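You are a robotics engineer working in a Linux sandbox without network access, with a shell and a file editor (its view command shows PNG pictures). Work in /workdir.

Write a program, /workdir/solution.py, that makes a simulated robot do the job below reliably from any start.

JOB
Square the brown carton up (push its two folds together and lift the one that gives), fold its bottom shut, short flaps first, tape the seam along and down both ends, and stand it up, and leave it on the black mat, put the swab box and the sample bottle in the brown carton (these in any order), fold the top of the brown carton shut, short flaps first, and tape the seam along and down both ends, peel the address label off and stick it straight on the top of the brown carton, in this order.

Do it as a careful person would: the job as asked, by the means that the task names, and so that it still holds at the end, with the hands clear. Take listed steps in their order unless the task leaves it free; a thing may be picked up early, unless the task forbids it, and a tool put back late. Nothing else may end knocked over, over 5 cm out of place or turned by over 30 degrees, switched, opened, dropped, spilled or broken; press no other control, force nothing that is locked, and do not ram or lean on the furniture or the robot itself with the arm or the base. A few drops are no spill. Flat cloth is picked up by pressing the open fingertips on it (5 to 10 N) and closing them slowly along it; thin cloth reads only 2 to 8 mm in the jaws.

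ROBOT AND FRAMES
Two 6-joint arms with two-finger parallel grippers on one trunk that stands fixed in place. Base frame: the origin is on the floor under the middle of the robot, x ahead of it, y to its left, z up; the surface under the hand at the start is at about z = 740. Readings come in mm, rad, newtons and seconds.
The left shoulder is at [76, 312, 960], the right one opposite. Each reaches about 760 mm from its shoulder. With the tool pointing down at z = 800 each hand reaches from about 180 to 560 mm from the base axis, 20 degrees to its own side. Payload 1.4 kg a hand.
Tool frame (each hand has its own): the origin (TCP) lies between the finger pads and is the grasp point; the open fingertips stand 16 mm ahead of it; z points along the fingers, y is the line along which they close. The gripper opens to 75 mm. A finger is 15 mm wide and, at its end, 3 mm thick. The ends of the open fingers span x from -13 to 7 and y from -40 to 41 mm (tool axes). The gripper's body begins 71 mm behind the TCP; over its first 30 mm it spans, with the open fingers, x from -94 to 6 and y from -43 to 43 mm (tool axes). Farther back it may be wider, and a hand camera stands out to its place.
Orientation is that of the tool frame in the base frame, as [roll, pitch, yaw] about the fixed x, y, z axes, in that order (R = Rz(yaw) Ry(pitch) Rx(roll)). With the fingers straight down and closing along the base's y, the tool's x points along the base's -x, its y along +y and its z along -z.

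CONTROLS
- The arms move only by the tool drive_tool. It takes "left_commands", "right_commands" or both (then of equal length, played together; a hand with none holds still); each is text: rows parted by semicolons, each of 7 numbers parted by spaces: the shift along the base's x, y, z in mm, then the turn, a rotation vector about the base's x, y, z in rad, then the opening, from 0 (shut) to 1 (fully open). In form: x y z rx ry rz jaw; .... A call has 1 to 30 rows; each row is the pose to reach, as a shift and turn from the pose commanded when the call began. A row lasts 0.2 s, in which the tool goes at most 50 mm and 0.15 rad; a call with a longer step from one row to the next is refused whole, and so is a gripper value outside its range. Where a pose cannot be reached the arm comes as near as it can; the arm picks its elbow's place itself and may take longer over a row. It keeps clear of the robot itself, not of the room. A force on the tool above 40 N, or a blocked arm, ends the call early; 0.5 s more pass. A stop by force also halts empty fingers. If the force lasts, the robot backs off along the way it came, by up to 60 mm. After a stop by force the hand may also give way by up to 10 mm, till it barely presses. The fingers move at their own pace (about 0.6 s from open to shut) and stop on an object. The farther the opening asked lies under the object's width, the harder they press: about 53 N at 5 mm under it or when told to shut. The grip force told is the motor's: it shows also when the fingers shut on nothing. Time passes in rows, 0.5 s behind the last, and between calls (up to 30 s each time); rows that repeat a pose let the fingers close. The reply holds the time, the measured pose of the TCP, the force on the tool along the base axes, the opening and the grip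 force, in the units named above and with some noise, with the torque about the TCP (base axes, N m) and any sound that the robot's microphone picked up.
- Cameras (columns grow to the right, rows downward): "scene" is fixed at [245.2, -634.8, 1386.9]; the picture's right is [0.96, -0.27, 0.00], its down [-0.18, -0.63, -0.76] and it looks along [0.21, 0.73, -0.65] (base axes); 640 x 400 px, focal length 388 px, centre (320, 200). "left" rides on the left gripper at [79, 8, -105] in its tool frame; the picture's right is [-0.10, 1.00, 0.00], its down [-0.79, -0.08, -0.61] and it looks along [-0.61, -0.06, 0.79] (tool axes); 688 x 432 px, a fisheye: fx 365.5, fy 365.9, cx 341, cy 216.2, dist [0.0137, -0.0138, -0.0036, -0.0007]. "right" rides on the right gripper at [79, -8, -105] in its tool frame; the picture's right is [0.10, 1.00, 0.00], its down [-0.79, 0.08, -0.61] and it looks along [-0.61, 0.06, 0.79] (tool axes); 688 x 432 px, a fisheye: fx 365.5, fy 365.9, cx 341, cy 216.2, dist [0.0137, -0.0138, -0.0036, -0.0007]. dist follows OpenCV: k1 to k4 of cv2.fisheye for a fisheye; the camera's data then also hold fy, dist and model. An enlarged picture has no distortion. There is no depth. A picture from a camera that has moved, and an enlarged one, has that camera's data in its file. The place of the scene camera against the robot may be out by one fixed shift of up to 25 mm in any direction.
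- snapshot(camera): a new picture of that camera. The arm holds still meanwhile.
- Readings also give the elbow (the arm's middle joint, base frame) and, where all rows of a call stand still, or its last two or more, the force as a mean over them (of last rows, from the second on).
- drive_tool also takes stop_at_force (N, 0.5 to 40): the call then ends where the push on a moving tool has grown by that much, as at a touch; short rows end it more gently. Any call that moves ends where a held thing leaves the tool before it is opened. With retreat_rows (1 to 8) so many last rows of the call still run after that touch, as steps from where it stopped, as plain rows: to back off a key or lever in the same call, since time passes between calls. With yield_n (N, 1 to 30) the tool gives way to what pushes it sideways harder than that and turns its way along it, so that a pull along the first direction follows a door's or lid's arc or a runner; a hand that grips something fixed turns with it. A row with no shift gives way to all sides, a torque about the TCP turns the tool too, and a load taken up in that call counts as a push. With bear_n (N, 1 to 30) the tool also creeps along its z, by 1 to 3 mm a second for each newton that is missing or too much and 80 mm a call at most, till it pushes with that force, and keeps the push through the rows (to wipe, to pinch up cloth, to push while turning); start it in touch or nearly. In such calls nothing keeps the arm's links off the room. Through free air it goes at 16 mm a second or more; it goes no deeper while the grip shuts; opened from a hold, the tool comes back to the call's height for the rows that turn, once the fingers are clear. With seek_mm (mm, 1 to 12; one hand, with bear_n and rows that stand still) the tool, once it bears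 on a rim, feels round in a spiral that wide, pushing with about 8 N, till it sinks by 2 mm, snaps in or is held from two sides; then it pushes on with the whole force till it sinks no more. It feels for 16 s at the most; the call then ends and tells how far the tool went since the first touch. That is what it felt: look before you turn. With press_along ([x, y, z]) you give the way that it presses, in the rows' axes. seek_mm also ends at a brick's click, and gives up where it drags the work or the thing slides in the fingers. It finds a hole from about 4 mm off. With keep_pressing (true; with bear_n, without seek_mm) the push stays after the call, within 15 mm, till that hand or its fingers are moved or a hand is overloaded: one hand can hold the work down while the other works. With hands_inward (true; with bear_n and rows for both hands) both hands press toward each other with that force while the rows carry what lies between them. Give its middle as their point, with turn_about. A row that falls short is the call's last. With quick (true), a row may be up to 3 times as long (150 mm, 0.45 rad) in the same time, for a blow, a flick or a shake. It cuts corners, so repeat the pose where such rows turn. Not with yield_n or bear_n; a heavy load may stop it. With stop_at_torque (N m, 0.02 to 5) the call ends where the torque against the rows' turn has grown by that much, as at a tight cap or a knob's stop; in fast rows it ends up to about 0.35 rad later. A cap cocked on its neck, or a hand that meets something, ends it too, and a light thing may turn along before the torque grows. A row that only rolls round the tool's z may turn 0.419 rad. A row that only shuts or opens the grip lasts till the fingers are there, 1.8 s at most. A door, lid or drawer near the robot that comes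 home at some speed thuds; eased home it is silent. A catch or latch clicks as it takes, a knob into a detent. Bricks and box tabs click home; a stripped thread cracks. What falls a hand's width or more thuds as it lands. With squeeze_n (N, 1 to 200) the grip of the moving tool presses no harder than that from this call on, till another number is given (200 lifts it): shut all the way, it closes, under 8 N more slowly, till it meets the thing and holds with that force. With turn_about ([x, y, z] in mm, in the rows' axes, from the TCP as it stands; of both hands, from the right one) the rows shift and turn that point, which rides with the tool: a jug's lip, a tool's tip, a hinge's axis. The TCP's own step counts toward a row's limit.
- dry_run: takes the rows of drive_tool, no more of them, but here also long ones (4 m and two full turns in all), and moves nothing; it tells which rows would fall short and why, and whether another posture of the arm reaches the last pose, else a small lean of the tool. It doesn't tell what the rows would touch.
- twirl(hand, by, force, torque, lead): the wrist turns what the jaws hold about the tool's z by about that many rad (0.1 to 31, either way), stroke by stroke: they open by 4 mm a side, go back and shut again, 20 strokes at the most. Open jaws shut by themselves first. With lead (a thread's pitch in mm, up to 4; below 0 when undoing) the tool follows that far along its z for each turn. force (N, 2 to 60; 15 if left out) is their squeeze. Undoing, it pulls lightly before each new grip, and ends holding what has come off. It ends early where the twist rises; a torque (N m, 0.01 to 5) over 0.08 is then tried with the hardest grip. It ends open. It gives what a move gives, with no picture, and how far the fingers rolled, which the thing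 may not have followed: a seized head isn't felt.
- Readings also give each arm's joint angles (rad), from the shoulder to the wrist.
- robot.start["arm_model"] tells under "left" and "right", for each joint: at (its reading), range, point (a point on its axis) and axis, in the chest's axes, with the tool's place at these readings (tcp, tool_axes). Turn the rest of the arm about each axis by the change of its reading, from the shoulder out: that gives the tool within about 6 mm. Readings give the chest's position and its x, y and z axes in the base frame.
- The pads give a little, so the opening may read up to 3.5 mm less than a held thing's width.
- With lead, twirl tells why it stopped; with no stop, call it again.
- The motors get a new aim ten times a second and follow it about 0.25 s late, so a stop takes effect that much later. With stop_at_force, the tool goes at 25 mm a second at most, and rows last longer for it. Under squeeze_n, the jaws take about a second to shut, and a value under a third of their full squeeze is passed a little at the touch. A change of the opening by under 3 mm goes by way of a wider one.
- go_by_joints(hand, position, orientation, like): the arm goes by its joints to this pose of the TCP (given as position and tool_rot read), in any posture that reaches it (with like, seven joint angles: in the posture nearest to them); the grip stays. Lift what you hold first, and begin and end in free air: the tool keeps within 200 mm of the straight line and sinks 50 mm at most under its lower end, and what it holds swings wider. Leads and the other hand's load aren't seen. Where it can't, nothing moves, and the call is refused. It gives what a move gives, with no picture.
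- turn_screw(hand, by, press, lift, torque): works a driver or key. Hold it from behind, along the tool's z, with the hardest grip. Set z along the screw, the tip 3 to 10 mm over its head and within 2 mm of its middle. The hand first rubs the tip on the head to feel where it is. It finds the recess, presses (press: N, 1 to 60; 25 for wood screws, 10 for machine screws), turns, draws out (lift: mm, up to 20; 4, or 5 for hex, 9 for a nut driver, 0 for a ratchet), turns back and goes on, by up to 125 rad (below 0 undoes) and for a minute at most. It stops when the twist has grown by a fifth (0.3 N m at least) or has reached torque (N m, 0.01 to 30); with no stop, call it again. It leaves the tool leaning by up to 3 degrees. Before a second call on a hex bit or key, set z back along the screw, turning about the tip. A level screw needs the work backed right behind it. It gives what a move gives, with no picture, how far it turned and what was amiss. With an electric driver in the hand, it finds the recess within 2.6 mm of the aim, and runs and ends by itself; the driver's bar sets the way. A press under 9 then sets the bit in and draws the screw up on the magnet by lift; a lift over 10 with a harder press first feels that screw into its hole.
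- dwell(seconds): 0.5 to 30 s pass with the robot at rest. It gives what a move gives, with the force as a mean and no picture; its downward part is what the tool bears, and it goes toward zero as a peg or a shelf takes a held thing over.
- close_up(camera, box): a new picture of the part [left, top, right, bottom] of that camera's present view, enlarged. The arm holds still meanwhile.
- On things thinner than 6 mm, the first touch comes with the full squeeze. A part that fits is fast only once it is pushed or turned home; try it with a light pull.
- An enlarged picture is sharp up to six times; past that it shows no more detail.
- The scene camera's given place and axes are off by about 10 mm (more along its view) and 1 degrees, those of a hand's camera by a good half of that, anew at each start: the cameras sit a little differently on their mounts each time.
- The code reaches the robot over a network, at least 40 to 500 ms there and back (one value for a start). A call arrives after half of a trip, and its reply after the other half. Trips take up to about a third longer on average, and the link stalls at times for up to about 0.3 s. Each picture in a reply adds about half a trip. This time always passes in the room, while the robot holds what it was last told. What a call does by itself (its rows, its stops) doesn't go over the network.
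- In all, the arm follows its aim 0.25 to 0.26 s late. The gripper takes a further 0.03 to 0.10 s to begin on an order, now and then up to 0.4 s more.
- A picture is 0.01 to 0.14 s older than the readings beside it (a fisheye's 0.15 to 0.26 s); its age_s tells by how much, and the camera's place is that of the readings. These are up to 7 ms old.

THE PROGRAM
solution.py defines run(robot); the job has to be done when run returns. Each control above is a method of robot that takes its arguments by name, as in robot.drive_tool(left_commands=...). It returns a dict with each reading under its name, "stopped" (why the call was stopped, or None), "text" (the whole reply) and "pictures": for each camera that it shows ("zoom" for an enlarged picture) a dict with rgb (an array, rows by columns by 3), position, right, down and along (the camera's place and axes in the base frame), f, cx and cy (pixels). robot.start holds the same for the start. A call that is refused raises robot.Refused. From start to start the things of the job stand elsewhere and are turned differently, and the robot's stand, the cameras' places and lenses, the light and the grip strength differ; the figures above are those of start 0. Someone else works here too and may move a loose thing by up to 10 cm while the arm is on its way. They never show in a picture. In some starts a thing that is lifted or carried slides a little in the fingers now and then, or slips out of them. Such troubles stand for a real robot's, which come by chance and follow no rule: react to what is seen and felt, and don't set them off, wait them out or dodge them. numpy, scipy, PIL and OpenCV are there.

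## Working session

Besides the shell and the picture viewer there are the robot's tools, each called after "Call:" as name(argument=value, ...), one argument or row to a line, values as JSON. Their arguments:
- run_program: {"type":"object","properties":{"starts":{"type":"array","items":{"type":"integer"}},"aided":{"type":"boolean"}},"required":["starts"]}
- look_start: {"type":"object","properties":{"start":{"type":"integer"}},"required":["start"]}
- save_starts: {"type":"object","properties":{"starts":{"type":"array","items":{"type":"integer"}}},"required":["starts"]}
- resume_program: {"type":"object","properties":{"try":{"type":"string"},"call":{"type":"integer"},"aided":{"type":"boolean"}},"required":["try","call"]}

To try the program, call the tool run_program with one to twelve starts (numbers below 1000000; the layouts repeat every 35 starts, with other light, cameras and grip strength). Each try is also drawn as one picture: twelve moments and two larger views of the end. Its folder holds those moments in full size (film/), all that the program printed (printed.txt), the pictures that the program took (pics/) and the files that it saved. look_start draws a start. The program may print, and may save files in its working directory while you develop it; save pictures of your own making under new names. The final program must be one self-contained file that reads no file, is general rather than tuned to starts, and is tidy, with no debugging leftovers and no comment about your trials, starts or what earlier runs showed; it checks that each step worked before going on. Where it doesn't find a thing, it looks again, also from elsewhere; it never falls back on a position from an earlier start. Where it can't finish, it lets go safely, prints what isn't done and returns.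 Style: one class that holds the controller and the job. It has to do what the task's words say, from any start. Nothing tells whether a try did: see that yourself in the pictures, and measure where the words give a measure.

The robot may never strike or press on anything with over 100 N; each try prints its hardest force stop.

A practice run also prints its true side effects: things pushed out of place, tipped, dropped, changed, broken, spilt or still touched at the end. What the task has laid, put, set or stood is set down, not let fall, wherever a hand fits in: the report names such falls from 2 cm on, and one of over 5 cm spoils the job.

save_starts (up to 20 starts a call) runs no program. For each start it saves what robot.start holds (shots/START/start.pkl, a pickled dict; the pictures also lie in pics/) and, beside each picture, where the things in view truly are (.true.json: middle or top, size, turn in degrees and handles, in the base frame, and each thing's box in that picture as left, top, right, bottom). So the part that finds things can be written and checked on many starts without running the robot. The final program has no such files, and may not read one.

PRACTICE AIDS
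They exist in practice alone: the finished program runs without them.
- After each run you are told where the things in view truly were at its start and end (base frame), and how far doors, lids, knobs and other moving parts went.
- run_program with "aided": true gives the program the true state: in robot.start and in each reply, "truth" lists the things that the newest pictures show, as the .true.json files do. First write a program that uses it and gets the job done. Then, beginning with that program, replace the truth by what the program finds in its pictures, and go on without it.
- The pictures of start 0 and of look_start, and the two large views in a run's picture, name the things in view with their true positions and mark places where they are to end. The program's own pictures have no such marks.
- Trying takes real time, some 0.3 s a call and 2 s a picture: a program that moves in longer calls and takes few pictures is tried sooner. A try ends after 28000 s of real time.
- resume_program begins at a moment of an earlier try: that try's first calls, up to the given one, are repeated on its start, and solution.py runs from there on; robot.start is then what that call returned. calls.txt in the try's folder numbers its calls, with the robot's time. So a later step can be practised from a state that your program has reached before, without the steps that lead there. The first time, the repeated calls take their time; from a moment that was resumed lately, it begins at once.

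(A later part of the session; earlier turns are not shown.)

```bash
cd /workdir && cat src/c_core.py
```

```text
class Packer:
    """The controller of both arms, and the job."""

    def __init__(self, robot):
        self.robot = robot
        self.rng = np.random.default_rng(0)
        self.arms = {hand: SimpleNamespace(side=side, fix=NO_FIX, jaw=1.0, weight=0.0, balance=ZERO,
                                           held=None, cargo=np.zeros((0, 4)), colours=[], visited=[], apexes=None)
                     for hand, side in SIDES.items()}
        self.places = {}  # where each thing was last seen
        self.homes = {}  # where it was first picked up
        self.solids = {}  # what the arms keep clear of
        self.sightings = []  # edges of known outlines in pictures, for the calibration
        self.sighted_flat = None  # where the flat carton lay in them
        self.views = []  # the latest pictures of the carton
        self.read(robot.start)
        for hand, arm in self.arms.items():
            self.rest(hand)
            picture = robot.start["pictures"][hand]
            p, R = arm.sent
            axes = Rotation.from_matrix(np.c_[picture["right"], picture["down"], picture["along"]]).as_matrix()
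            arm.mount = (picture["position"] - p) @ R, R.T @ axes
            lens = [[picture["f"], 0, picture["cx"]], [0, picture["fy"], picture["cy"]], [0, 0, 1]]
            pinhole = [[FOCAL, 0, MIDDLE[0]], [0, FOCAL, MIDDLE[1]], [0, 0, 1]]
            arm.lens = cv2.fisheye.initUndistortRectifyMap(
                np.array(lens), np.array(picture["dist"], float), np.eye(3), np.array(pinhole), (WIDTH, HEIGHT),
                cv2.CV_32FC1)

    # ------------------------------------------------------------------------- moving

    def call(self, control, **arguments):
        reply = getattr(self.robot, control)(**arguments)
        if "left_tool_rot" in reply:
            self.read(reply)
        return reply

    def read(self, reply):
        self.reply = {key: value for key, value in reply.items() if key != "pictures"}
        for hand, arm in self.arms.items():
            R = Rotation.from_euler("xyz", reply[hand + "_tool_rot"]).as_matrix()
            arm.q = inverse(arm.side, NO_FIX, np.array(reply[hand + "_position"]), R)[0]
            arm.width = reply[hand + "_width"]

    def rest(self, hand):
        """Takes the arm's measured pose as the commanded one."""
        arm = self.arms[hand]
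        pose = forward(arm.side, NO_FIX, arm.q)
        arm.sent, arm.ordered, arm.goal, arm.force, arm.bias = (pose.p, pose.R), arm.q, arm.q, ZERO, np.zeros(6)

    def pose(self, hand, q=None):
        arm = self.arms[hand]
        return forward(arm.side, arm.fix, arm.q if q is None else q)

    def where(self, hand, point=TIP):
        pose = self.pose(hand)
        return pose.p + pose.R @ point

    def joints(self, hand, target):
        arm = self.arms[hand]
        return inverse(arm.side, arm.fix, target.p - target.R @ target.point, target.R)

    def order(self, hand, q, force=ZERO, point=TIP):
        """What the soft joints must be told so as to stand at q, bear their load and press with that force."""
        arm, pose = self.arms[hand], self.pose(hand, q)
        torque = 0
        for push, spot in ((force, point), (arm.weight * Z, arm.balance)):
            lever = (pose.p + pose.R @ spot)[..., None, :] - pose.origins
            torque = torque + (np.cross(pose.axes, lever) * push[..., None, :]).sum(-1)
        return np.clip(q + torque / STIFFNESS + arm.bias, LOWEST + 0.7, HIGHEST - 0.7)

    def drive(self, orders, jaws, hold=0, **options):
        """Plays lists of joint orders and openings, with rows between where a step would be too long."""
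        marks = {hand: np.c_[np.vstack([self.arms[hand].ordered, q]), np.r_[self.arms[hand].jaw, jaws[hand]]]
                 for hand, q in orders.items()}
        counts = 1
        for hand, mark in marks.items():
            pose = forward(SIDES[hand], NO_FIX, np.linspace(mark[:-1, :6], mark[1:, :6], 9))
            turns = norm(spin_of((pose.R[1:] @ back(pose.R[:-1])).reshape(-1, 3, 3))).reshape(8, -1)
            steps = np.maximum(norm(np.diff(pose.p, axis=0)) / 44, turns / 7.8).max(0) * 8
            counts = np.maximum(counts, np.ceil(steps).astype(int))
        times = np.concatenate([k + np.arange(1, n + 1) / n for k, n in enumerate(counts)] + [[len(counts)] * hold])
        heard = ""
        while len(times):
            rows = {hand: vec(*(np.interp(times[:30], np.arange(len(mark)), column) for column in mark.T))
                    for hand, mark in marks.items()}
            poses = {hand: forward(SIDES[hand], NO_FIX, row[:, :6]) for hand, row in rows.items()}
            turns = {hand: np.radians(spin_of(pose.R @ self.arms[hand].sent[1].T)) for hand, pose in poses.items()}
            count = min(np.argmax(np.r_[norm(turn) > 2.4, True]) for turn in turns.values())
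            for hand, pose in poses.items():
                arm = self.arms[hand]
                table = np.c_[pose.p - arm.sent[0], turns[hand], rows[hand][:, 6]][:count]
                options[hand + "_commands"] = ";".join(" ".join("%.5f" % x for x in row) for row in table)
            reply = self.call("drive_tool", **options)
            for hand, pose in poses.items():
                arm = self.arms[hand]
                arm.sent = pose.p[count - 1], pose.R[count - 1]
                arm.ordered, arm.jaw = rows[hand][count - 1, :6], rows[hand][count - 1, 6]
            if reply["stopped"] or "out of reach" in reply["text"]:
                for hand in marks:
                    self.rest(hand)
                raise RuntimeError("a move was cut short: %s" % (reply["stopped"] or "out of reach"))
            heard += "".join(line for line in reply["text"].splitlines() if line.startswith("heard"))
            times = times[count:]
        return heard

    def move(self, speed=30, hold=0, **ways):
        """Moves the hands in straight lines through their aims, at so many mm a row."""
        ways = {hand: way if isinstance(way, list) else [way] for hand, way in ways.items()}
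        orders, jaws = {hand: [] for hand in ways}, {hand: [self.arms[hand].jaw] for hand in ways}
        state = {hand: (self.arms[hand].goal, self.arms[hand].force) for hand in ways}
        for leg in range(max(map(len, ways.values()))):
            spans, count = {}, 1
            for hand, way in ways.items():
                target, pose = way[min(leg, len(way) - 1)], self.pose(hand, state[hand][0])
                shift, turn = target.p - pose.p - pose.R @ target.point, spin_of(target.R @ pose.R.T)
                spans[hand] = target, shift, turn
                count = max(count, norm(shift) / speed, norm(turn) / 6, norm(target.force - state[hand][1]) / 6)
            to_go = np.linspace(1, 0, int(np.ceil(count)) + 1)[1:, None]
            for hand, (target, shift, turn) in spans.items():
                q, slack = self.joints(hand, aim(target.p - to_go * shift, spin(-to_go * turn) @ target.R,
                                                 point=target.point))
                if slack.min() < -1:
                    raise RuntimeError("the %s hand cannot reach %s" % (hand, target.p.round()))
                force = target.force + to_go * (state[hand][1] - target.force)
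                orders[hand] += list(self.order(hand, q, force, target.point))
                jaw = jaws[hand][-1] if target.jaw is None else target.jaw
                jaws[hand] += list(jaw + to_go[:, 0] * (jaws[hand][-1] - jaw))
                state[hand] = q[-1], target.force
        for hand in ways:
            self.arms[hand].goal, self.arms[hand].force = state[hand]
        return self.drive(orders, {hand: jaw[1:] for hand, jaw in jaws.items()}, hold)

    def lag(self, hand, point=TIP):
        """From where the point of the tool is to where it should be."""
        goal = self.pose(hand, self.arms[hand].goal)
        return goal.p + goal.R @ point - self.where(hand, point)

    def trim(self, hand, point=TIP, touching=None, gain=0.8):
        """Makes the next orders allow for the lag, except along the direction of a touch."""
        arm = self.arms[hand]
        if touching is None:
            arm.bias = arm.bias + gain * (arm.goal - arm.q)
        else:
            lag, goal = self.lag(hand, point), self.pose(hand, arm.goal)
            lag = lag - touching * (lag @ touching)
            arm.bias = arm.bias + gain * (inverse(arm.side, arm.fix, goal.p + lag, goal.R)[0] - arm.goal)

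    def reach(self, speed=20, within=1.5, **targets):
        """Moves through free air and corrects until the hands are there."""
        for _ in range(4):
            self.move(speed, 1, **targets)
            if all(norm(self.lag(hand, target.point)) < within for hand, target in targets.items()):
                return
            for hand in targets:
                self.trim(hand)

    def grip(self, hand, jaw, squeeze=200):
        """Only opens or shuts the fingers; gives the opening in mm."""
        self.drive({hand: [self.arms[hand].ordered]}, {hand: [jaw]}, 5 if jaw == 0 else 2, squeeze_n=squeeze)
        return self.arms[hand].width

    # ------------------------------------------------------------------------- planning

    def balls(self, hand, q=None, jaw=None):
        arm = self.arms[hand]
        return arm_balls(self.pose(hand, q), np.vstack([arm.cargo, hand_balls(arm.jaw if jaw is None else jaw)]))

    def obstacles(self, ignore=()):
        return [box for name, boxes in self.solids.items() if name not in ignore for box in boxes]

    def room(self, hand, q, jaw=None, ignore=()):
        """The gap between the arm in these postures and the table, the things and the other arm."""
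        centres, radii = self.balls(hand, q, jaw)
        if "fingers" in ignore:
            count = len(self.arms[hand].cargo)
            centres, radii = centres[..., count:, :], radii[count:]
        gap = box_gap(centres[..., :-2, :], radii[:-2], [PLATFORM, *self.obstacles(ignore)])
        bulky = radii > (9 if "fingers" in ignore else 0)
        gap = np.minimum(gap, (centres[..., 2] - radii)[..., bulky].min(-1) - MAT_TOP)
        if "arm" not in ignore:
            others, sizes = self.balls(OTHER[hand])
            apart = (cdist(centres.reshape(-1, 3), others) - sizes).min(1).reshape(centres.shape[:-1]) - radii
            gap = np.minimum(gap, apart.min(-1) - 12)
        return gap

    def route(self, hand, goal, jaw, hints, wide):
        """Postures that lead to the goal, so wide of everything, by a lazy search of a random road map."""
        arm = self.arms[hand]
        ends = np.array([arm.goal, goal])
        pose = self.pose(hand, ends)
        clear = [inverse(arm.side, arm.fix, pose.p + way * far, pose.R)
                 for way in (Z, -pose.R[..., 2], unit(Z - pose.R[..., 2])) for far in (30, 70, 120, 180)]
        between = np.linspace(*ends, 110) + self.rng.normal(size=(110, 6)) * (25, 0, 0, 0, 20, 15)
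        between[:, 1:4] = self.rng.uniform((-50, 35, -25), (45, 125, 84), (110, 3))
        near = np.linspace(*ends, 70) + self.rng.normal(size=(70, 6)) * 13 - (0, 10, 5, 0, 0, 0)
        nodes = np.vstack([q[slack > 3] for q, slack in clear] + [between, near, *hints])
        nodes = nodes.clip(LOWEST + (4, 4, 4, 4, 12, 4), HIGHEST - (4, 4, 4, 4, 12, 4))
        nodes = np.vstack([ends, nodes[self.room(hand, nodes, jaw) > wide / 2]])
        start_gaps = self.room(hand, ends, jaw)
        cost = cdist(nodes * SWEEP, nodes * SWEEP) + 60
        checked = set()
        for _ in range(500):
            distance, before = dijkstra(cost, indices=1, return_predecessors=True)
            if distance[0] > 1e5:
                break
            path = [0]
            while path[-1] != 1:
                path.append(before[path[-1]])
            for i, j in zip(path, path[1:]):
                if (i, j) not in checked:
                    q = np.linspace(nodes[i], nodes[j], int(cost[i, j] / 22))
                    needed = np.minimum(wide, (start_gaps - 2 + wide / 150 * cdist(q * SWEEP, ends * SWEEP)).min(1))
                    if (self.room(hand, q, jaw) < needed).any():
                        cost[i, j] = cost[j, i] = np.inf
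                        break
                    checked.add((i, j))
            else:
                return nodes[path[1:]]
        return None

    def travel(self, hand, goal, jaw=None, hints=(), hold=0):
        """Takes one arm round all obstacles to a posture or an aim."""
        arm = self.arms[hand]
        if isinstance(goal, SimpleNamespace):
            jaw, (goal, slack) = goal.jaw, self.joints(hand, goal)
            if slack < 0:
                raise RuntimeError("the %s hand cannot reach its next pose" % hand)
        jaw = arm.jaw if jaw is None else jaw
        for wide in (22, 22, 14, 8, 3):
            path = self.route(hand, goal, max(jaw, arm.width / 75), hints, wide)
            if path is not None:
                break
        else:
            raise RuntimeError("the %s hand finds no free way" % hand)
        marks = np.vstack([arm.goal, path])
        path = np.vstack([np.linspace(a, b, 2 + int(np.abs(b - a).max() / 25))[1:] for a, b in zip(marks, path)])
        arm.goal, arm.force, arm.bias = goal, ZERO, np.zeros(6)
        self.drive({hand: self.order(hand, path)}, {hand: [jaw] * len(path)}, hold)
        return marks

    def park(self, hand):
        """Draws the arm back to its own side, above the robot's platform."""
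        posture = vec(10 * SIDES[hand], -22, 118, 74, 0, 0)
        if (self.arms[hand].goal != posture).any():
            self.travel(hand, posture)

    def bring(self, **targets):
        """Takes both hands to their aims, one after the other."""
        for hand, other in (("left", "right"), ("right", "left")):
            if self.room(hand, self.joints(hand, targets[hand])[0], ignore=[*self.solids, "fingers"]) > 15:
                self.travel(hand, targets[hand])
                self.travel(other, targets[other])
                return
        self.park("right")
        self.travel("left", targets["left"])
        self.travel("right", targets["right"])

    def leeway(self, ways, ignore=(), other_arm=False, work=()):
        """For each variant of the hands' aims: the least of the room round the arms and thrice the joints' slack.

        The work is solids that only the fingers may come near.
        """
        worst = np.inf
        for hand, way in ways.items():
            for target in way:
                q, slack = self.joints(hand, target)
                room = self.room(hand, q, target.jaw, ["fingers", *ignore] + ["arm"] * (not other_arm))
                worst = np.minimum(worst, np.minimum(3 * slack, room))
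                if work:
                    centres, radii = self.balls(hand, q, target.jaw)
                    worst = np.minimum(worst, box_gap(centres[..., radii > 8, :], radii[radii > 8], work))
        return worst

    def apart(self, aims):
        """The gap between the two arms at these aims."""
        (left, left_radii), (right, right_radii) = (self.balls(hand, self.joints(hand, aims[hand])[0], 0)
                                                    for hand in SIDES)
        squares = (left ** 2).sum(-1)[..., None] + (right ** 2).sum(-1)[..., None, :] - 2 * left @ back(right)
        return (np.sqrt(np.abs(squares)) - left_radii[:, None] - right_radii).min((-1, -2))

    def choose(self, leeway, liked, low, high, enough=25):
        """Of a plan's settings within bounds, those with enough leeway that lie nearest to the liked ones."""
        liked, low, high = (np.array(values, float) for values in (liked, low, high))

        def score(settings):
            inside = settings.clip(low, high)
            cost = (((settings - liked) / (high - low + 1e-6)) ** 2).sum(1)
            return np.minimum(leeway(*inside.T), enough) - 12 * cost

        best = climb(score, (low + high) / 2, (high - low) / 2, self.rng, 500, 7)[0].clip(low, high)
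        return best, float(leeway(*best[:, None])[0])

    # ------------------------------------------------------------------------- seeing

    def eye(self, hand, q, fix=None):
        """The pose of a hand's camera."""
        arm = self.arms[hand]
        fix = arm.fix if fix is None else fix
        pose, (p, R) = forward(arm.side, fix, q), nudged(arm.mount, fix[12:])
        return pose.p + pose.R @ p, pose.R @ R

    def develop(self, hand, picture):
        """Redraws a picture without distortion, in colours taken against the table's, with the arms masked."""
        arm = self.arms[hand]
        rgb = cv2.remap(np.asarray(picture["rgb"], np.float32), *arm.lens, cv2.INTER_LINEAR, borderValue=(-999,) * 3)
        outside = rgb[..., 0] < 0
        rgb = np.maximum(rgb, 0)
        tone = np.log(cv2.GaussianBlur(rgb, (0, 0), 0.9) + 2)
        tones = np.stack([tone[..., 0] - tone[..., 1], tone[..., 1] - tone[..., 2], tone.mean(2)])
        own = np.zeros((HEIGHT, WIDTH), np.uint8)
        parts = [[(x, side * (arm.width / 2 + out), z) for z, ends, thick in sections for x in ends for out in (0, thick)]
                 for side in (1, -1)
                 for sections in (((17, (-6, 8), 3), (-10, (-25, 8), 7)), ((-10, (-25, 8), 7), (-58, (-60, 4), 27)))]
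        for part in parts + [grid((-94, 6), (-50, 50), (-61, -63))]:
            pixels = project(nudged(arm.mount, arm.fix[12:]), np.array(part, float))
            cv2.fillConvexPoly(own, cv2.convexHull(pixels.astype(np.int32)), 1)
        grey = np.median(tones[:, (own > 0) & ~outside][:, ::7], 1)
        few = tones[:, ~outside][:, ::23]
        pale = (np.abs(few[0] + few[1] - grey[0] - grey[1] - 0.08) < 0.13) & (few[2] > np.percentile(few[2], 72))
        if pale.mean() > 0.03:
            arm.colours.append(np.median(few[:, pale], 1))
        red, yellow, light = tones - np.median(arm.colours or [grey + (0.02, 0.08, 1.2)], 0).astype("f4")[:, None, None]
        hidden = cv2.dilate(own | outside, np.ones((9, 9) if arm.apexes is not None else (27, 27), np.uint8))
        eye = self.eye(hand, arm.q)
        centres, radii = self.balls(OTHER[hand])
        for pixel, centre, radius in zip(project(eye, centres), (centres - eye[0]) @ eye[1], radii):
            if centre[2] > 0.35 * norm(centre):
                size = FOCAL * (radius + 10) * norm(centre) / centre[2] ** 2
                cv2.circle(hidden, (int(pixel[0]), int(pixel[1])), int(size), 1, -1)
        return SimpleNamespace(hand=hand, q=arm.q, eye=eye, rgb=rgb, red=red, yellow=yellow, light=light,
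                               hidden=hidden > 0, maps={}, sums={})

    def register(self, view, names, reaches=(10, 5, 3), spread=(4, 1)):
        """Fits a picture's camera pose to the edges of the mat or the flat carton, and notes them."""
        change, spread = np.zeros(6), np.repeat(spread, 3)
        for reach in reaches:
            parts = []
            for name in names:
                points, normals, kind, noise = RIMS[name]
                place = self.places[name]
                found, planes = find_edges(view, nudged(view.eye, change), at(place, points),
                                           normals @ rz(place[2]).T, kind, reach)
                count = found.sum()
                parts.append((points[found], at(place, points[found]), planes[found], np.full(count, noise),
                              np.full(count, name == "flat")))
            points, spots, planes, noise, on_flat = (np.concatenate(column) for column in zip(*parts))
            if len(points) < 20:
                return False
            for _ in range(4):
                miss, slope = slopes(lambda x: misfit(nudged(view.eye, x), spots, planes) / noise, change)
                weighted = slope.T / (1 + (miss / (0.22 * reach)) ** 2)
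                change = change - np.linalg.solve(weighted @ slope + np.diag(spread ** -2.0),
                                                  weighted @ miss + change / spread ** 2)
        good = np.flatnonzero(np.abs(miss) < 0.9)
        if len(good) < max(20, 0.6 * len(miss)):
            return False
        view.eye = nudged(view.eye, change)
        keep = self.rng.permutation(good)[:48]
        play = slope[keep] * PLAY
        whiten = np.linalg.inv(np.linalg.cholesky(np.eye(len(keep)) + play @ play.T)) / noise[keep]
        self.sightings.append(SimpleNamespace(hand=view.hand, q=view.q, points=points[keep], planes=planes[keep],
                                              on_flat=on_flat[keep], whiten=whiten))
        return True

    def calibrate(self, flat_place):
        """Fits both arms' fixes and the mat's place to all sightings; gives the place of the sighted flat carton."""
        hands = list(self.arms)
        groups = [[s for s in self.sightings if s.hand == hand] for hand in hands]
        sizes = [len(s.points) for group in groups for s in group]

        def misses(x):
            parts, tips = [], []
            for hand, group, fix in zip(hands, groups, x[:36].reshape(2, 18)):
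                if group:
                    eyes = zip(*self.eye(hand, np.array([s.q for s in group]), fix))
                    on_mat, on_flat = (rz(x[k + 2]).T for k in (36, 39))
                    for s, (p, R) in zip(group, eyes):
                        spots = np.where(s.on_flat[:, None], s.points @ on_flat + (x[39], x[40], 0),
                                         s.points @ on_mat + (x[36], x[37], 0))
                        parts.append(s.whiten @ (FOCAL * (unit((spots - p) @ R) * s.planes).sum(1)))
                arm = self.arms[hand]
                if arm.apexes is not None:
                    tips.append((project(nudged(arm.mount, fix[12:]), APEXES) - arm.apexes).ravel())
            return np.concatenate(parts + tips + [x[:36] / np.tile(FIX_SPREAD, 2), [x[38] / 2]])

        x = np.r_[self.arms["left"].fix, self.arms["right"].fix, self.places["mat"], flat_place]
        for _ in range(4):
            miss, slope = slopes(misses, x)
            errors = np.array([(part ** 2).sum() for part in np.split(miss, np.cumsum(sizes))[:-1]])
            weights = np.ones(len(miss))
            weights[:sum(sizes)] = np.repeat(1 / (1 + errors / max(30, 3 * np.median(errors))), sizes)
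            weighted = slope.T * weights
            step = np.linalg.solve(weighted @ slope + 1e-6 * np.eye(len(x)), weighted @ miss)
            x = x - step
            if np.abs(step).max() < 0.3:
                break
        self.arms["left"].fix, self.arms["right"].fix, self.places["mat"] = x[:18], x[18:36], x[36:39]
        return x[39:]

    def snap(self, hand):
        return self.develop(hand, self.call("snapshot", camera=hand)["pictures"][hand])

    def vantage(self, hand, target, distance, steep, inward, novelty, ignore):
        """A posture from which the camera has a free sight of the target, not far off and not used before."""
        arm, count = self.arms[hand], 4000
        facing = rz(-arm.side * self.rng.uniform(*inward, count)) @ ry(self.rng.uniform(*steep, count) - 90) @ DOWN
        eyes = target - facing[..., 2] * self.rng.uniform(*distance, (count, 1))
        R = facing @ rz(self.rng.uniform(-180, 180, count)) @ ry(22)
        q, slack = inverse(arm.side, arm.fix, eyes - R @ arm.mount[0], R)
        usable = (slack > 6) & (np.abs(q[:, 4]) < 65)
        q, eyes = q[usable], eyes[usable]
        cost = norm((q - arm.q) * SWEEP)
        if arm.visited:
            cost -= novelty * cdist(q, arm.visited).min(1).clip(0, 60)
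        others, sizes = self.balls(OTHER[hand])
        for batch in np.array_split(np.argsort(cost), 1 + len(cost) // 50):
            sight = np.linspace(eyes[batch], np.broadcast_to(target, (len(batch), 3)), 12, axis=1)[:, :-1]
            past_arm = (cdist(sight.reshape(-1, 3), others) - sizes).min(1).reshape(-1, 11) - np.linspace(20, 90, 11)
            free = (self.room(hand, q[batch], 1) > 30) & (past_arm.min(1) > 0)
            free &= box_gap(sight, 15, self.obstacles(ignore)) > 0
            if free.any():
                arm.visited.append(q[batch[free.argmax()]])
                return arm.visited[-1]
        return None

    def peer(self, hand, target, distance=(290, 400), steep=(50, 88), inward=(-180, 180), novelty=6,
             ignore=("carton",)):
        """Goes where the target can be seen and takes a picture; inward is the heading toward the other arm's side."""
        for ease in (0, 0, 0.3, 1, 2):
            goal = self.vantage(hand, target, distance + vec(0, 80 * ease), (steep + ease * vec(-10, 12)).clip(30, 88),
                                inward + ease * vec(-40, 40), novelty, ignore)
            if goal is not None:
                self.travel(hand, goal, 1, hold=1)
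                return self.snap(hand)
            self.park(OTHER[hand])
        raise RuntimeError("the %s camera finds no free view" % hand)

    def look(self, hand, target, **options):
        """A picture of the target whose camera pose is fitted to the mat, which also refines the calibration."""
        view = self.peer(hand, target, **options)
        if self.register(view, ["mat"]):
            self.sighted_flat = self.calibrate(self.sighted_flat)
        return view

    def fit(self, views, shape, near, spread, first=1200):
        """The place near another where a shape fits the pictures best, and its score."""
        return climb(lambda places: match(views, shape, places), np.asarray(near, float), spread, self.rng, first)

    def note(self, name, place, corners=None):
        """Remembers where a thing is, also as an obstacle."""
        self.places[name] = place
        self.solids[name] = [solid(place, part) for part in (BULK[name] if corners is None else [corners])]

    def find_apexes(self, hand, views):
        """Finds the open fingertips in the pictures: they are what stays dark in all."""
        arm = self.arms[hand]
        light = np.max([view.light + 2 * (view.red + view.yellow) for view in views], 0)
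        apexes = []
        for column, row in project(arm.mount, APEXES).astype(int):
            patch = cv2.resize(light[row - 30:row + 50, column - 40:column + 40], None, fx=4, fy=4)
            dark = np.percentile(patch[240:], 15)
            parts = cv2.connectedComponents((patch < dark + 0.55).astype(np.uint8))[1]
            rows, columns = np.nonzero(parts == np.bincount(parts[-1], minlength=2)[1:].argmax() + 1)
            if not len(rows) or rows.min() < 8 or (rows < rows.min() + 40).sum() > 2000:
                return
            apexes.append((column - 40.4 + columns[rows < rows.min() + 6].mean() / 4, row - 30.4 + rows.min() / 4))
        if (np.abs(np.diff(apexes - project(arm.mount, APEXES), axis=0)) < (20, 7)).all():
            arm.apexes = np.array(apexes)
```

```bash
cd /workdir && cat src/d0_survey.py src/d1_square.py src/d2_pick.py
```

```text
    # ------------------------------------------------------------------------- the survey

    def furnish(self, margin=0):
        """Places the furniture round the mat."""
        for name, corners in FURNITURE.items():
            middle, half, axes = solid(self.places["mat"], corners)
            self.solids[name] = [(middle, half + (margin, margin, 0), axes)]

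    def survey(self):
        """Calibrates both arms on the flat carton and the mat."""
        view = self.develop("right", self.robot.start["pictures"]["right"])
        for heading in (0, 25, -25, None):
            flat = self.fit([view], SHAPES["flat"], (420, -50, 0), (250, 250, 90))[0]
            right, seen = fill([view], SHAPES["flat"], flat)
            if right > 0.75 and seen > 0.3:
                break
            if heading is None:
                raise RuntimeError("the flat carton is not in sight")
            self.travel("right", aim((280, -200 + 4 * heading, 990), rz(heading) @ ry(-12) @ DOWN, 1), hold=1)
            view = self.snap("right")
        self.places["mat"], self.places["flat"], self.sightings = flat * (1, 1, 0), flat, []
        self.furnish(70)
        self.solids["things"] = [solid(flat * (1, 1, 0), block(600, 900, TABLE, 830))]
        views = []
        for hand in ("right", "left"):
            self.park(OTHER[hand])
            for count in range(9):
                view = self.peer(hand, at(self.places["flat"], 750 * Z), (330, 450), (45, 88), novelty=25,
                                 ignore=["things"])
                self.place_on_flat(view)
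                views.append(view)
                if count >= 3:
                    self.find_apexes(hand, [view for view in views if view.hand == hand])
                if self.register(view, ["flat"], (14, 7, 4), (12, 3)):
                    self.places["flat"] = self.calibrate(self.places["flat"])
                if self.arms[hand].apexes is not None:
                    break
        for view in views:
            view.eye = self.eye(view.hand, view.q)
        self.places["mat"] = self.fit(views, SHAPES["mat"], self.places["flat"] * (1, 1, 0), (130, 130, 3))[0]
        for _ in range(2):
            self.sightings = []
            placed = [view for view in views if self.register(view, ["mat", "flat"], (12, 6, 3), (6, 1.5))]
            if len(placed) < 5:
                raise RuntimeError("the mat's edges are not clear in the pictures")
            self.places["flat"] = self.sighted_flat = self.calibrate(self.places["flat"])
            for view in views:
                view.eye = self.eye(view.hand, view.q)
        self.furnish()
        self.places["flat"] = self.right_way_round(views, self.places["flat"])
        for hand, side in SIDES.items():
            views.append(self.look(hand, at(self.places["mat"], (40, 270 * side, 770)), ignore=["things"]))
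        for name, (_, middle, spread) in HAUNTS.items():
            self.note(name, self.fit(views, SHAPES[name], self.places["mat"] + middle, spread, 4000)[0])
        del self.solids["things"]
        self.note("carton", self.places["flat"], SHAPES["flat"][0][1])
        self.places["carton"] = at(self.places["flat"], 70 * Y) + self.places["flat"] * Z
        self.views = views

    @staticmethod
    def right_way_round(views, flat):
        """Of the flat carton's two headings, the one that has the slots between its upper flaps at its left."""
        def slots(place):
            lines = grid(np.arange(22, 39, 2), np.r_[-112:-59:4, 60:113:4], [751])[:, (1, 0, 2)].reshape(9, -1, 3)
            depth = 0
            for view in views:
                pixels = project(view.eye, at(place, lines)).clip(-1, WIDTH)
                clear = sample(view.hidden.astype(np.float32), pixels).max(0) == 0
                light = sample(view.light, pixels)[:, clear].sum(1)
                depth += np.median(light) - light.min()
            return depth

        return max((vec(*flat[:2], wrap(flat[2] + turn)) for turn in (0, 180)), key=slots)

    def place_on_flat(self, view):
        """Turns a picture's camera pose until the flat carton's silhouette fits."""
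        local = (at(self.places["flat"], SHAPES["flat"][0][1]) - view.eye[0]) @ view.eye[1]
        toward = unit(local.mean(0))

        def score(changes):
            moved = (local - changes[:, None, 3:] * toward) @ spin(changes[:, :3])
            return cover(view, "brown", project((ZERO, np.eye(3)), moved[:, None]))

        change = climb(score, np.zeros(4), (10, 10, 10, 30), self.rng)[0]
        view.eye = view.eye[0] + view.eye[1] @ toward * change[3], view.eye[1] @ spin(change[:3])

    # ------------------------------------------------------------------------- squaring

    def clear_of_things(self, place, points, ignore=()):
        """The gap between points of the carton at these places and the other things."""
        return box_gap(at(place[..., None, :], points), 0, self.obstacles(("carton", *ignore)))

    def views_of(self, place, height, inwards=((-180, 180),) * 2):
        """A picture of the carton from each hand."""
        return [self.look(hand, at(place, height * Z), distance=(350, 450), steep=(30, 62), inward=inward)
                for hand, inward in zip(SIDES, inwards)]

    def see_tube(self, near, *shapes):
        """Finds the untaped carton; gives its place, the angle by which it is open, and which shape it has."""
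        views = self.views_of(near, 790 if not shapes else 840)
        fits = {shape: climb(lambda x: match(views, [("brown", shape(x[:, 3:].clip(0, 135)), 1)], x[:, :3]),
                             np.r_[near, 65], (100, 100, 30, 68), self.rng, 3000, 13)
                for shape in shapes or [lying_tube]}
        shape = max(fits, key=lambda shape: fits[shape][1])
        place, angle = fits[shape][0][:3], fits[shape][0][3].clip(0, 135)
        self.note("carton", place, shape(angle))
        self.trace(shape.__name__, views, [("brown", shape(angle), 1)], place, angle)
        return place, angle, shape

    def squaring_leeway(self, x, y, yaw, along, pitch, left_lean, right_lean):
        place = vec(x, y, yaw)

        def tip(side, y, z, lean):
            return on(place, vec(along, y, z), leaning(side, pitch, lean), 0)

        ways = {"left": [tip(1, END + 16, 745, left_lean)],
                "right": [tip(-1, -258, 745, right_lean), tip(-1, -58, 872, 10)]}
        for hand, side in SIDES.items():
            ways[hand].append(pinch(place, side, vec(-38, 0, 790), 25, 20))
        walls = np.vstack([grid(np.linspace(-120, 120, 7), [y], [z]) for y, z in ((-243, 748), (END, 748), (130, 815))])
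        on_table = x - (self.places["mat"][0] - 95)
        return np.minimum(self.leeway(ways, ["carton"]), np.minimum(self.clear_of_things(place, walls), on_table + 25))

    def squaring_hands(self, place):
        """Where along the folds the tips push, the hands' pitch and leans, and the leeway that this leaves."""
        return self.choose(lambda *hands: self.squaring_leeway(*(place + 0 * hands[0][:, None]).T, *hands),
                           *SQUARING_HANDS, 14)

    def align_flat(self, place):
        """Drags the flat carton until it can be opened where it lies; gives its place."""
        mat = self.places["mat"]
        bounds = (*place[:2], 0), (mat[0] - 70, mat[1] - 60, -18), (mat[0] + 90, mat[1] + 170, 18)
        site, best = self.choose(self.squaring_leeway, *np.hstack([bounds, SQUARING_HANDS]), 20)
        for drags in range(12):
            leeway = self.squaring_hands(place)[1]
            self.trace("site", site, best, place, leeway)
            if abs(place[2]) < 20 and leeway > min(10, best - 3) - drags:
                return place
            place = self.see_tube(self.drag(place, site[:3]))[0]
        raise RuntimeError("the flat carton does not come to a place where it can be opened")

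    def drag(self, place, site):
        """Slides the flat carton toward a site under both hands' fingertips; gives where it should then be."""
        start, site = (at(spot, (0, -70, 0)) + spot * Z for spot in (place, site))
        outline = np.vstack([rim(*FLAT_SIZE, 748)[0][::5], SHAPES["flat"][0][1][:4]])
        tight = max(0, 15 - self.clear_of_things(start, outline))

        def tips(side, goal, pitch, lean, share, z=753, force=0):
            line = (start + share * (goal - start)) * (1, 1, 0) + (share - 0.5) * (goal - start) * Z
            return aim(at(line, (0, 90 * side, z)), leaning(side, pitch, lean), 0, -force * Z)

        def leeway(x, y, yaw, pitch, lean):
            goal = vec(x, y, yaw)
            ways = both(lambda side: [tips(side, goal, pitch, lean, share) for share in (0, 1)])
            gaps = [self.clear_of_things(start + share * (goal - start), outline) + tight * (1 - share)
                    for share in (0.25, 0.5, 0.75, 1)]
            return np.minimum(self.leeway(ways, ["carton"]), np.min(gaps, 0))

        low, high = start - (120, 120, 45), start + (120, 120, 45)
        *goal, pitch, lean = self.choose(leeway, (*site.clip(low, high), 10, 12), (*low, 5, 10), (*high, 45, 45), 12)[0]
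        goal = np.array(goal)
        self.trace("drag", start, goal, pitch, lean)
        self.bring(**both(lambda side: tips(side, goal, pitch, lean, 0, 790)))
        self.move(10, 1, **both(lambda side: [tips(side, goal, pitch, lean, 0, force=force) for force in (0, 5)]))
        self.move(10, 2, **both(lambda side: [tips(side, goal, pitch, lean, share, force=5)
                                              for share in (0.25, 0.5, 0.75, 1, 1.1)]))
        self.move(15, **both(lambda side: tips(side, goal, pitch, lean, 1.1, 790)))
        return at(goal, (0, 70, 0)) + goal * Z

    def square(self):
        """Opens the flat carton and bends its walls past square, so that they spring back to square."""
        place, angle, _ = self.see_tube(self.places["carton"])
        for higher in (0, -1.5, 1.5, 0, -2.5):
            if angle > 78:
                return
            if angle < 25:
                place = self.align_flat(place)
            self.open_tube(place, angle if angle > 12 else 0, higher)
            place, angle, _ = self.see_tube(place)
        if angle <= 78:
            raise RuntimeError("the carton does not stay open")

    def open_tube(self, place, angle, higher):
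        """Pushes the two folds together, lifts the one that gives, then squeezes on until the walls are past square.

        The flat carton gives only where the edges of both fingertips bear on the creases, between the two boards.
        """
        along, pitch, *leans = self.squaring_hands(place)[0]
        levels = np.array([745.0, 745.0])

        def squeeze(angle, push, tilt=0, rise=0, off=0, down=0):
            """Both folds, the carton being open by that angle and tilted up at its left."""
            slope = angle - tilt
            left = vec(along, -96 + 200 * cos(tilt) + off - rise ** 2 / 400, levels[0] + 200 * sin(tilt) + rise)
            right = vec(along, -104 - 140 * cos(slope) - off, levels[1] + 140 * sin(slope) - angle / 20)
            force = push * unit(right - left)
            return {"left": on(place, left, leaning(1, pitch, leans[0]), 0, force - down * Z),
                    "right": on(place, right, leaning(-1, pitch, max(10, leans[1] - angle / 4)), 0, -force - down * Z)}

        def arc(*angles):
            return [squeeze(angle, np.interp(angle, (30, 50, 70, 90), (13, 8.5, 6.5, 5))) for angle in angles]

        def play(*stages, hold=1):
            """Gives the distance between the fingertips."""
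            self.move(8, hold, **{hand: [stage[hand] for stage in stages] for hand in SIDES})
            return norm(self.where("left") - self.where("right"))

        def amiss(span, angle):
            """By how much the fingertips are farther apart than the folds should be."""
            return span - shut + 340 - np.hypot(200 + 140 * cos(angle), 140 * sin(angle))

        beside, shut = squeeze(angle, 0, off=12), 337
        self.bring(**{hand: shifted(target, 45 * Z) for hand, target in beside.items()})
        self.reach(**{hand: shifted(target, 10 * Z) for hand, target in beside.items()})
        if angle == 0:
            play(squeeze(0, 0, off=12, down=8), hold=2)
            tips = np.array([self.where(hand) for hand in SIDES])
            steps = (MAT_TOP - TABLE) * (np.abs(tips[:, 1] - self.places["mat"][1]) > MAT_SIZE[1] / 2 - 3)
            rises = np.array([3.8, 8 + higher]) - 5 * sin(np.array(leans)) - 6 * sin(pitch)
            levels = np.minimum(tips[:, 2] + steps, 744.5) + np.maximum(rises, 1.2)
            self.trace("floor", along, pitch, leans, steps, list(levels * 10))
            for off in (12, 12, 7, 2, -3):
                play(squeeze(0, 0, off=off))
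                self.trace("near", off)
                levels += [1.2 * (norm(self.lag(hand)) > 7) for hand in SIDES]
                for hand in SIDES:
                    self.trim(hand, touching=rz(place[2]) @ Y, gain=0.7)
            shut = play(squeeze(0, 5), squeeze(0, 12))
            self.trace("touch", shut)
            play(squeeze(0, 12, rise=20), squeeze(0, 25, rise=28), squeeze(0, 26, rise=40), hold=3)
            self.trace("lift")
            span = play(squeeze(0, 17, rise=50), squeeze(10, 16, rise=25), squeeze(20, 15), *arc(35), hold=2)
            self.trace("rock", span, amiss(span, 35))
            if not -14 < amiss(span, 35) < 8:
                play(squeeze(20, 8), squeeze(8, 6), squeeze(0, 3), squeeze(0, 0, off=15))
                return
        else:
            play(beside, squeeze(angle, 5))
        for step in range(max(50, int(angle) // 20 * 20 + 30), 111, 20):
            span = play(*arc(step - 10, step))
            self.trace("arc", step, amiss(span, step))
            if step < 60 and amiss(span, step) < -18:
                play(squeeze(step, 0, off=20))
                return
        play(squeeze(122, 6, 8), squeeze(134, 6, 16), hold=35)
        self.trace("over")
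        play(squeeze(122, 3, 8), squeeze(110, 2), squeeze(98, 1), squeeze(86, 0), squeeze(84, 0, off=12))
        self.trace("off")

    # ------------------------------------------------------------------------- picking and placing

    def locate(self, hand, name):
        """Finds a thing anew in the hand's view, or else from elsewhere; tells whether the hand is still over it."""
        before, view = self.places[name], self.snap(hand)
        turn, shape = min(HAUNTS[name][2][2], 90), SHAPES[name]
        for count, spread in enumerate((130, 150, 300, 450)):
            for far in (25, spread):
                place = self.fit([view], shape, before, (far, far, turn * far / spread), 2000)[0]
                right, seen = fill([view], shape[:2], place)[0], fill([view], shape[:1], place)[1]
                self.trace("locate " + name, [view], name, place, place - before, right, seen)
                if right > (0.7 if far < spread else 0.6) and seen > 0.3:
                    self.note(name, place)
                    return count == 0 and (np.abs(place - before) < (20, 20, 12)).all()
            view = self.look(hand, at(before, 770 * Z), novelty=25, ignore=[name])
        raise RuntimeError("the %s is not in sight" % name)

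    def pick(self, hand, name, plan):
        """Picks a thing up; the plan gives the TCP and the tool's axes in the thing's frame."""
        opening, squeeze, width = GRIPS[name]
        self.park(OTHER[hand])
        for _ in range(6):
            point, R = plan()

            def grasp(height):
                return over(on(self.places[name], point, R, opening, point=ZERO), SIDES[hand], height)

            self.travel(hand, grasp(100), hold=1)
            if not self.locate(hand, name):
                continue
            self.reach(within=3, **{hand: grasp(45)})
            if not self.locate(hand, name):
                continue
            self.reach(12, 2, **{hand: grasp(0)})
            found = self.grip(hand, 0, squeeze)
            self.trace("grip " + name, found)
            if abs(found - width) < 6:
                self.take(hand, name, point, R)
                self.move(12, **{hand: shifted(grasp(0), 35 * Z, 0)})
                return
            self.grip(hand, opening)
            self.move(**{hand: grasp(60)})
        raise RuntimeError("the %s cannot be gripped" % name)

    def take(self, hand, name, point, R):
        """From now on the thing counts as a part of the hand."""
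        arm = self.arms[hand]
        arm.held, arm.cargo = (name, point, R), np.c_[(BALLS[name][:, :3] - point) @ R, BALLS[name][:, 3]]
        arm.weight, arm.balance = GUN_WEIGHT * (name == "gun"), (GUN_BALANCE - point) @ R
        self.solids.pop(name, None)
        self.homes.setdefault(name, self.places[name])

    def release(self, hand, jaw):
        arm = self.arms[hand]
        arm.held, arm.cargo, arm.weight = None, np.zeros((0, 4)), 0
        self.drive({hand: [self.order(hand, arm.goal)]}, {hand: [arm.jaw]}, 1)
        self.grip(hand, jaw)

    def put(self, hand, place):
        """Sets what the hand holds down on the table."""
        name, point, R = self.arms[hand].held
        target = on(place, point, R, point=ZERO)
        self.travel(hand, shifted(target, 35 * Z))
        self.reach(within=4, **{hand: shifted(target, 16 * Z)})
        self.move(6, 1, **{hand: shifted(target, -2 * Z)})
        self.release(hand, GRIPS[name][0])
        self.move(20, **{hand: [shifted(target, 30 * Z), over(target, SIDES[hand], 70)]})
        self.note(name, place)
        self.trace("put " + name, place)

    def grasp_leeway(self, hand, name, place, point, R):
        grasp = on(place, point, R, GRIPS[name][0], point=ZERO)
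        return self.leeway({hand: [grasp, shifted(grasp, 35 * Z), over(grasp, SIDES[hand], 100)]}, [name])

    def free_spot(self, name, place):
        """The gap that a thing at these places has to all else, and to the table's edges."""
        mat, balls = self.places["mat"], BALLS[name]
        gap = box_gap(at(place[..., None, :], balls[:, :3]), balls[:, 3], self.obstacles([name]))
        return np.minimum(gap, np.minimum(place[..., 0] - mat[0] + 125, mat[1] + 345 - place[..., 1]))

    def plan_stage(self, grips):
        """A spot near the gun's own where the right hand can take it in these ways, out of the carton's way."""
        mat, home = self.places["mat"], self.homes["gun"]
        way = np.linspace(self.places["carton"], self.taping_site(), 3)
        self.solids["site"] = [solid(place, block(235, 2 * END, TABLE, 790)) for place in way]
        self.solids["site"].append(solid(way[-1], block(2 * SIDE, 2 * END, TABLE, 956)))

        def leeway(x, y, yaw):
            place = vec(x, y, yaw)
            return np.min([self.free_spot("gun", place)]
                          + [self.grasp_leeway("right", "gun", place, *grip) for grip in grips], 0)

        plans = [self.choose(leeway, (*home[:2], 60 * way), (mat[0] - 90, mat[1] - 480, 80 * way - 45),
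                             (mat[0] + 190, mat[1] - 200, 80 * way + 45), 22) for way in (1, -1)]
        del self.solids["site"]
        self.trace("plan", *plans)
        return max(plans, key=lambda plan: min(plan[1], 20))[0]

    def butt_grip(self):
        """The grip on the gun's butt, pitched as far as the arm needs where the gun lies and where it belongs."""
        def grip(pitch):
            return BY_THE_BUTT[0], leaning(-1, pitch, 0)

        def leeway(pitch):
            places = self.places["gun"], self.homes.get("gun", self.places["gun"])
            return np.min([self.grasp_leeway("right", "gun", place, *grip(pitch)) for place in places], 0)

        return grip(self.choose(leeway, [0], [0], [30], 15)[0][0])

    def stage_gun(self):
        """Turns the gun round on the table, so that the hand can take it by the neck."""
        self.pick("right", "gun", self.butt_grip)
        self.stage = self.plan_stage([self.arms["right"].held[1:], BY_THE_NECK])
        self.put("right", self.stage)

    def return_gun(self):
        self.pick("right", "gun", self.butt_grip)
        self.put("right", self.homes["gun"])
        self.locate("right", "gun")
        off = self.places["gun"] - self.homes["gun"]
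        if norm(off[:2]) > 25 or abs(wrap(off[2])) > 15:
            raise RuntimeError("the tape gun is not back in its place")
```

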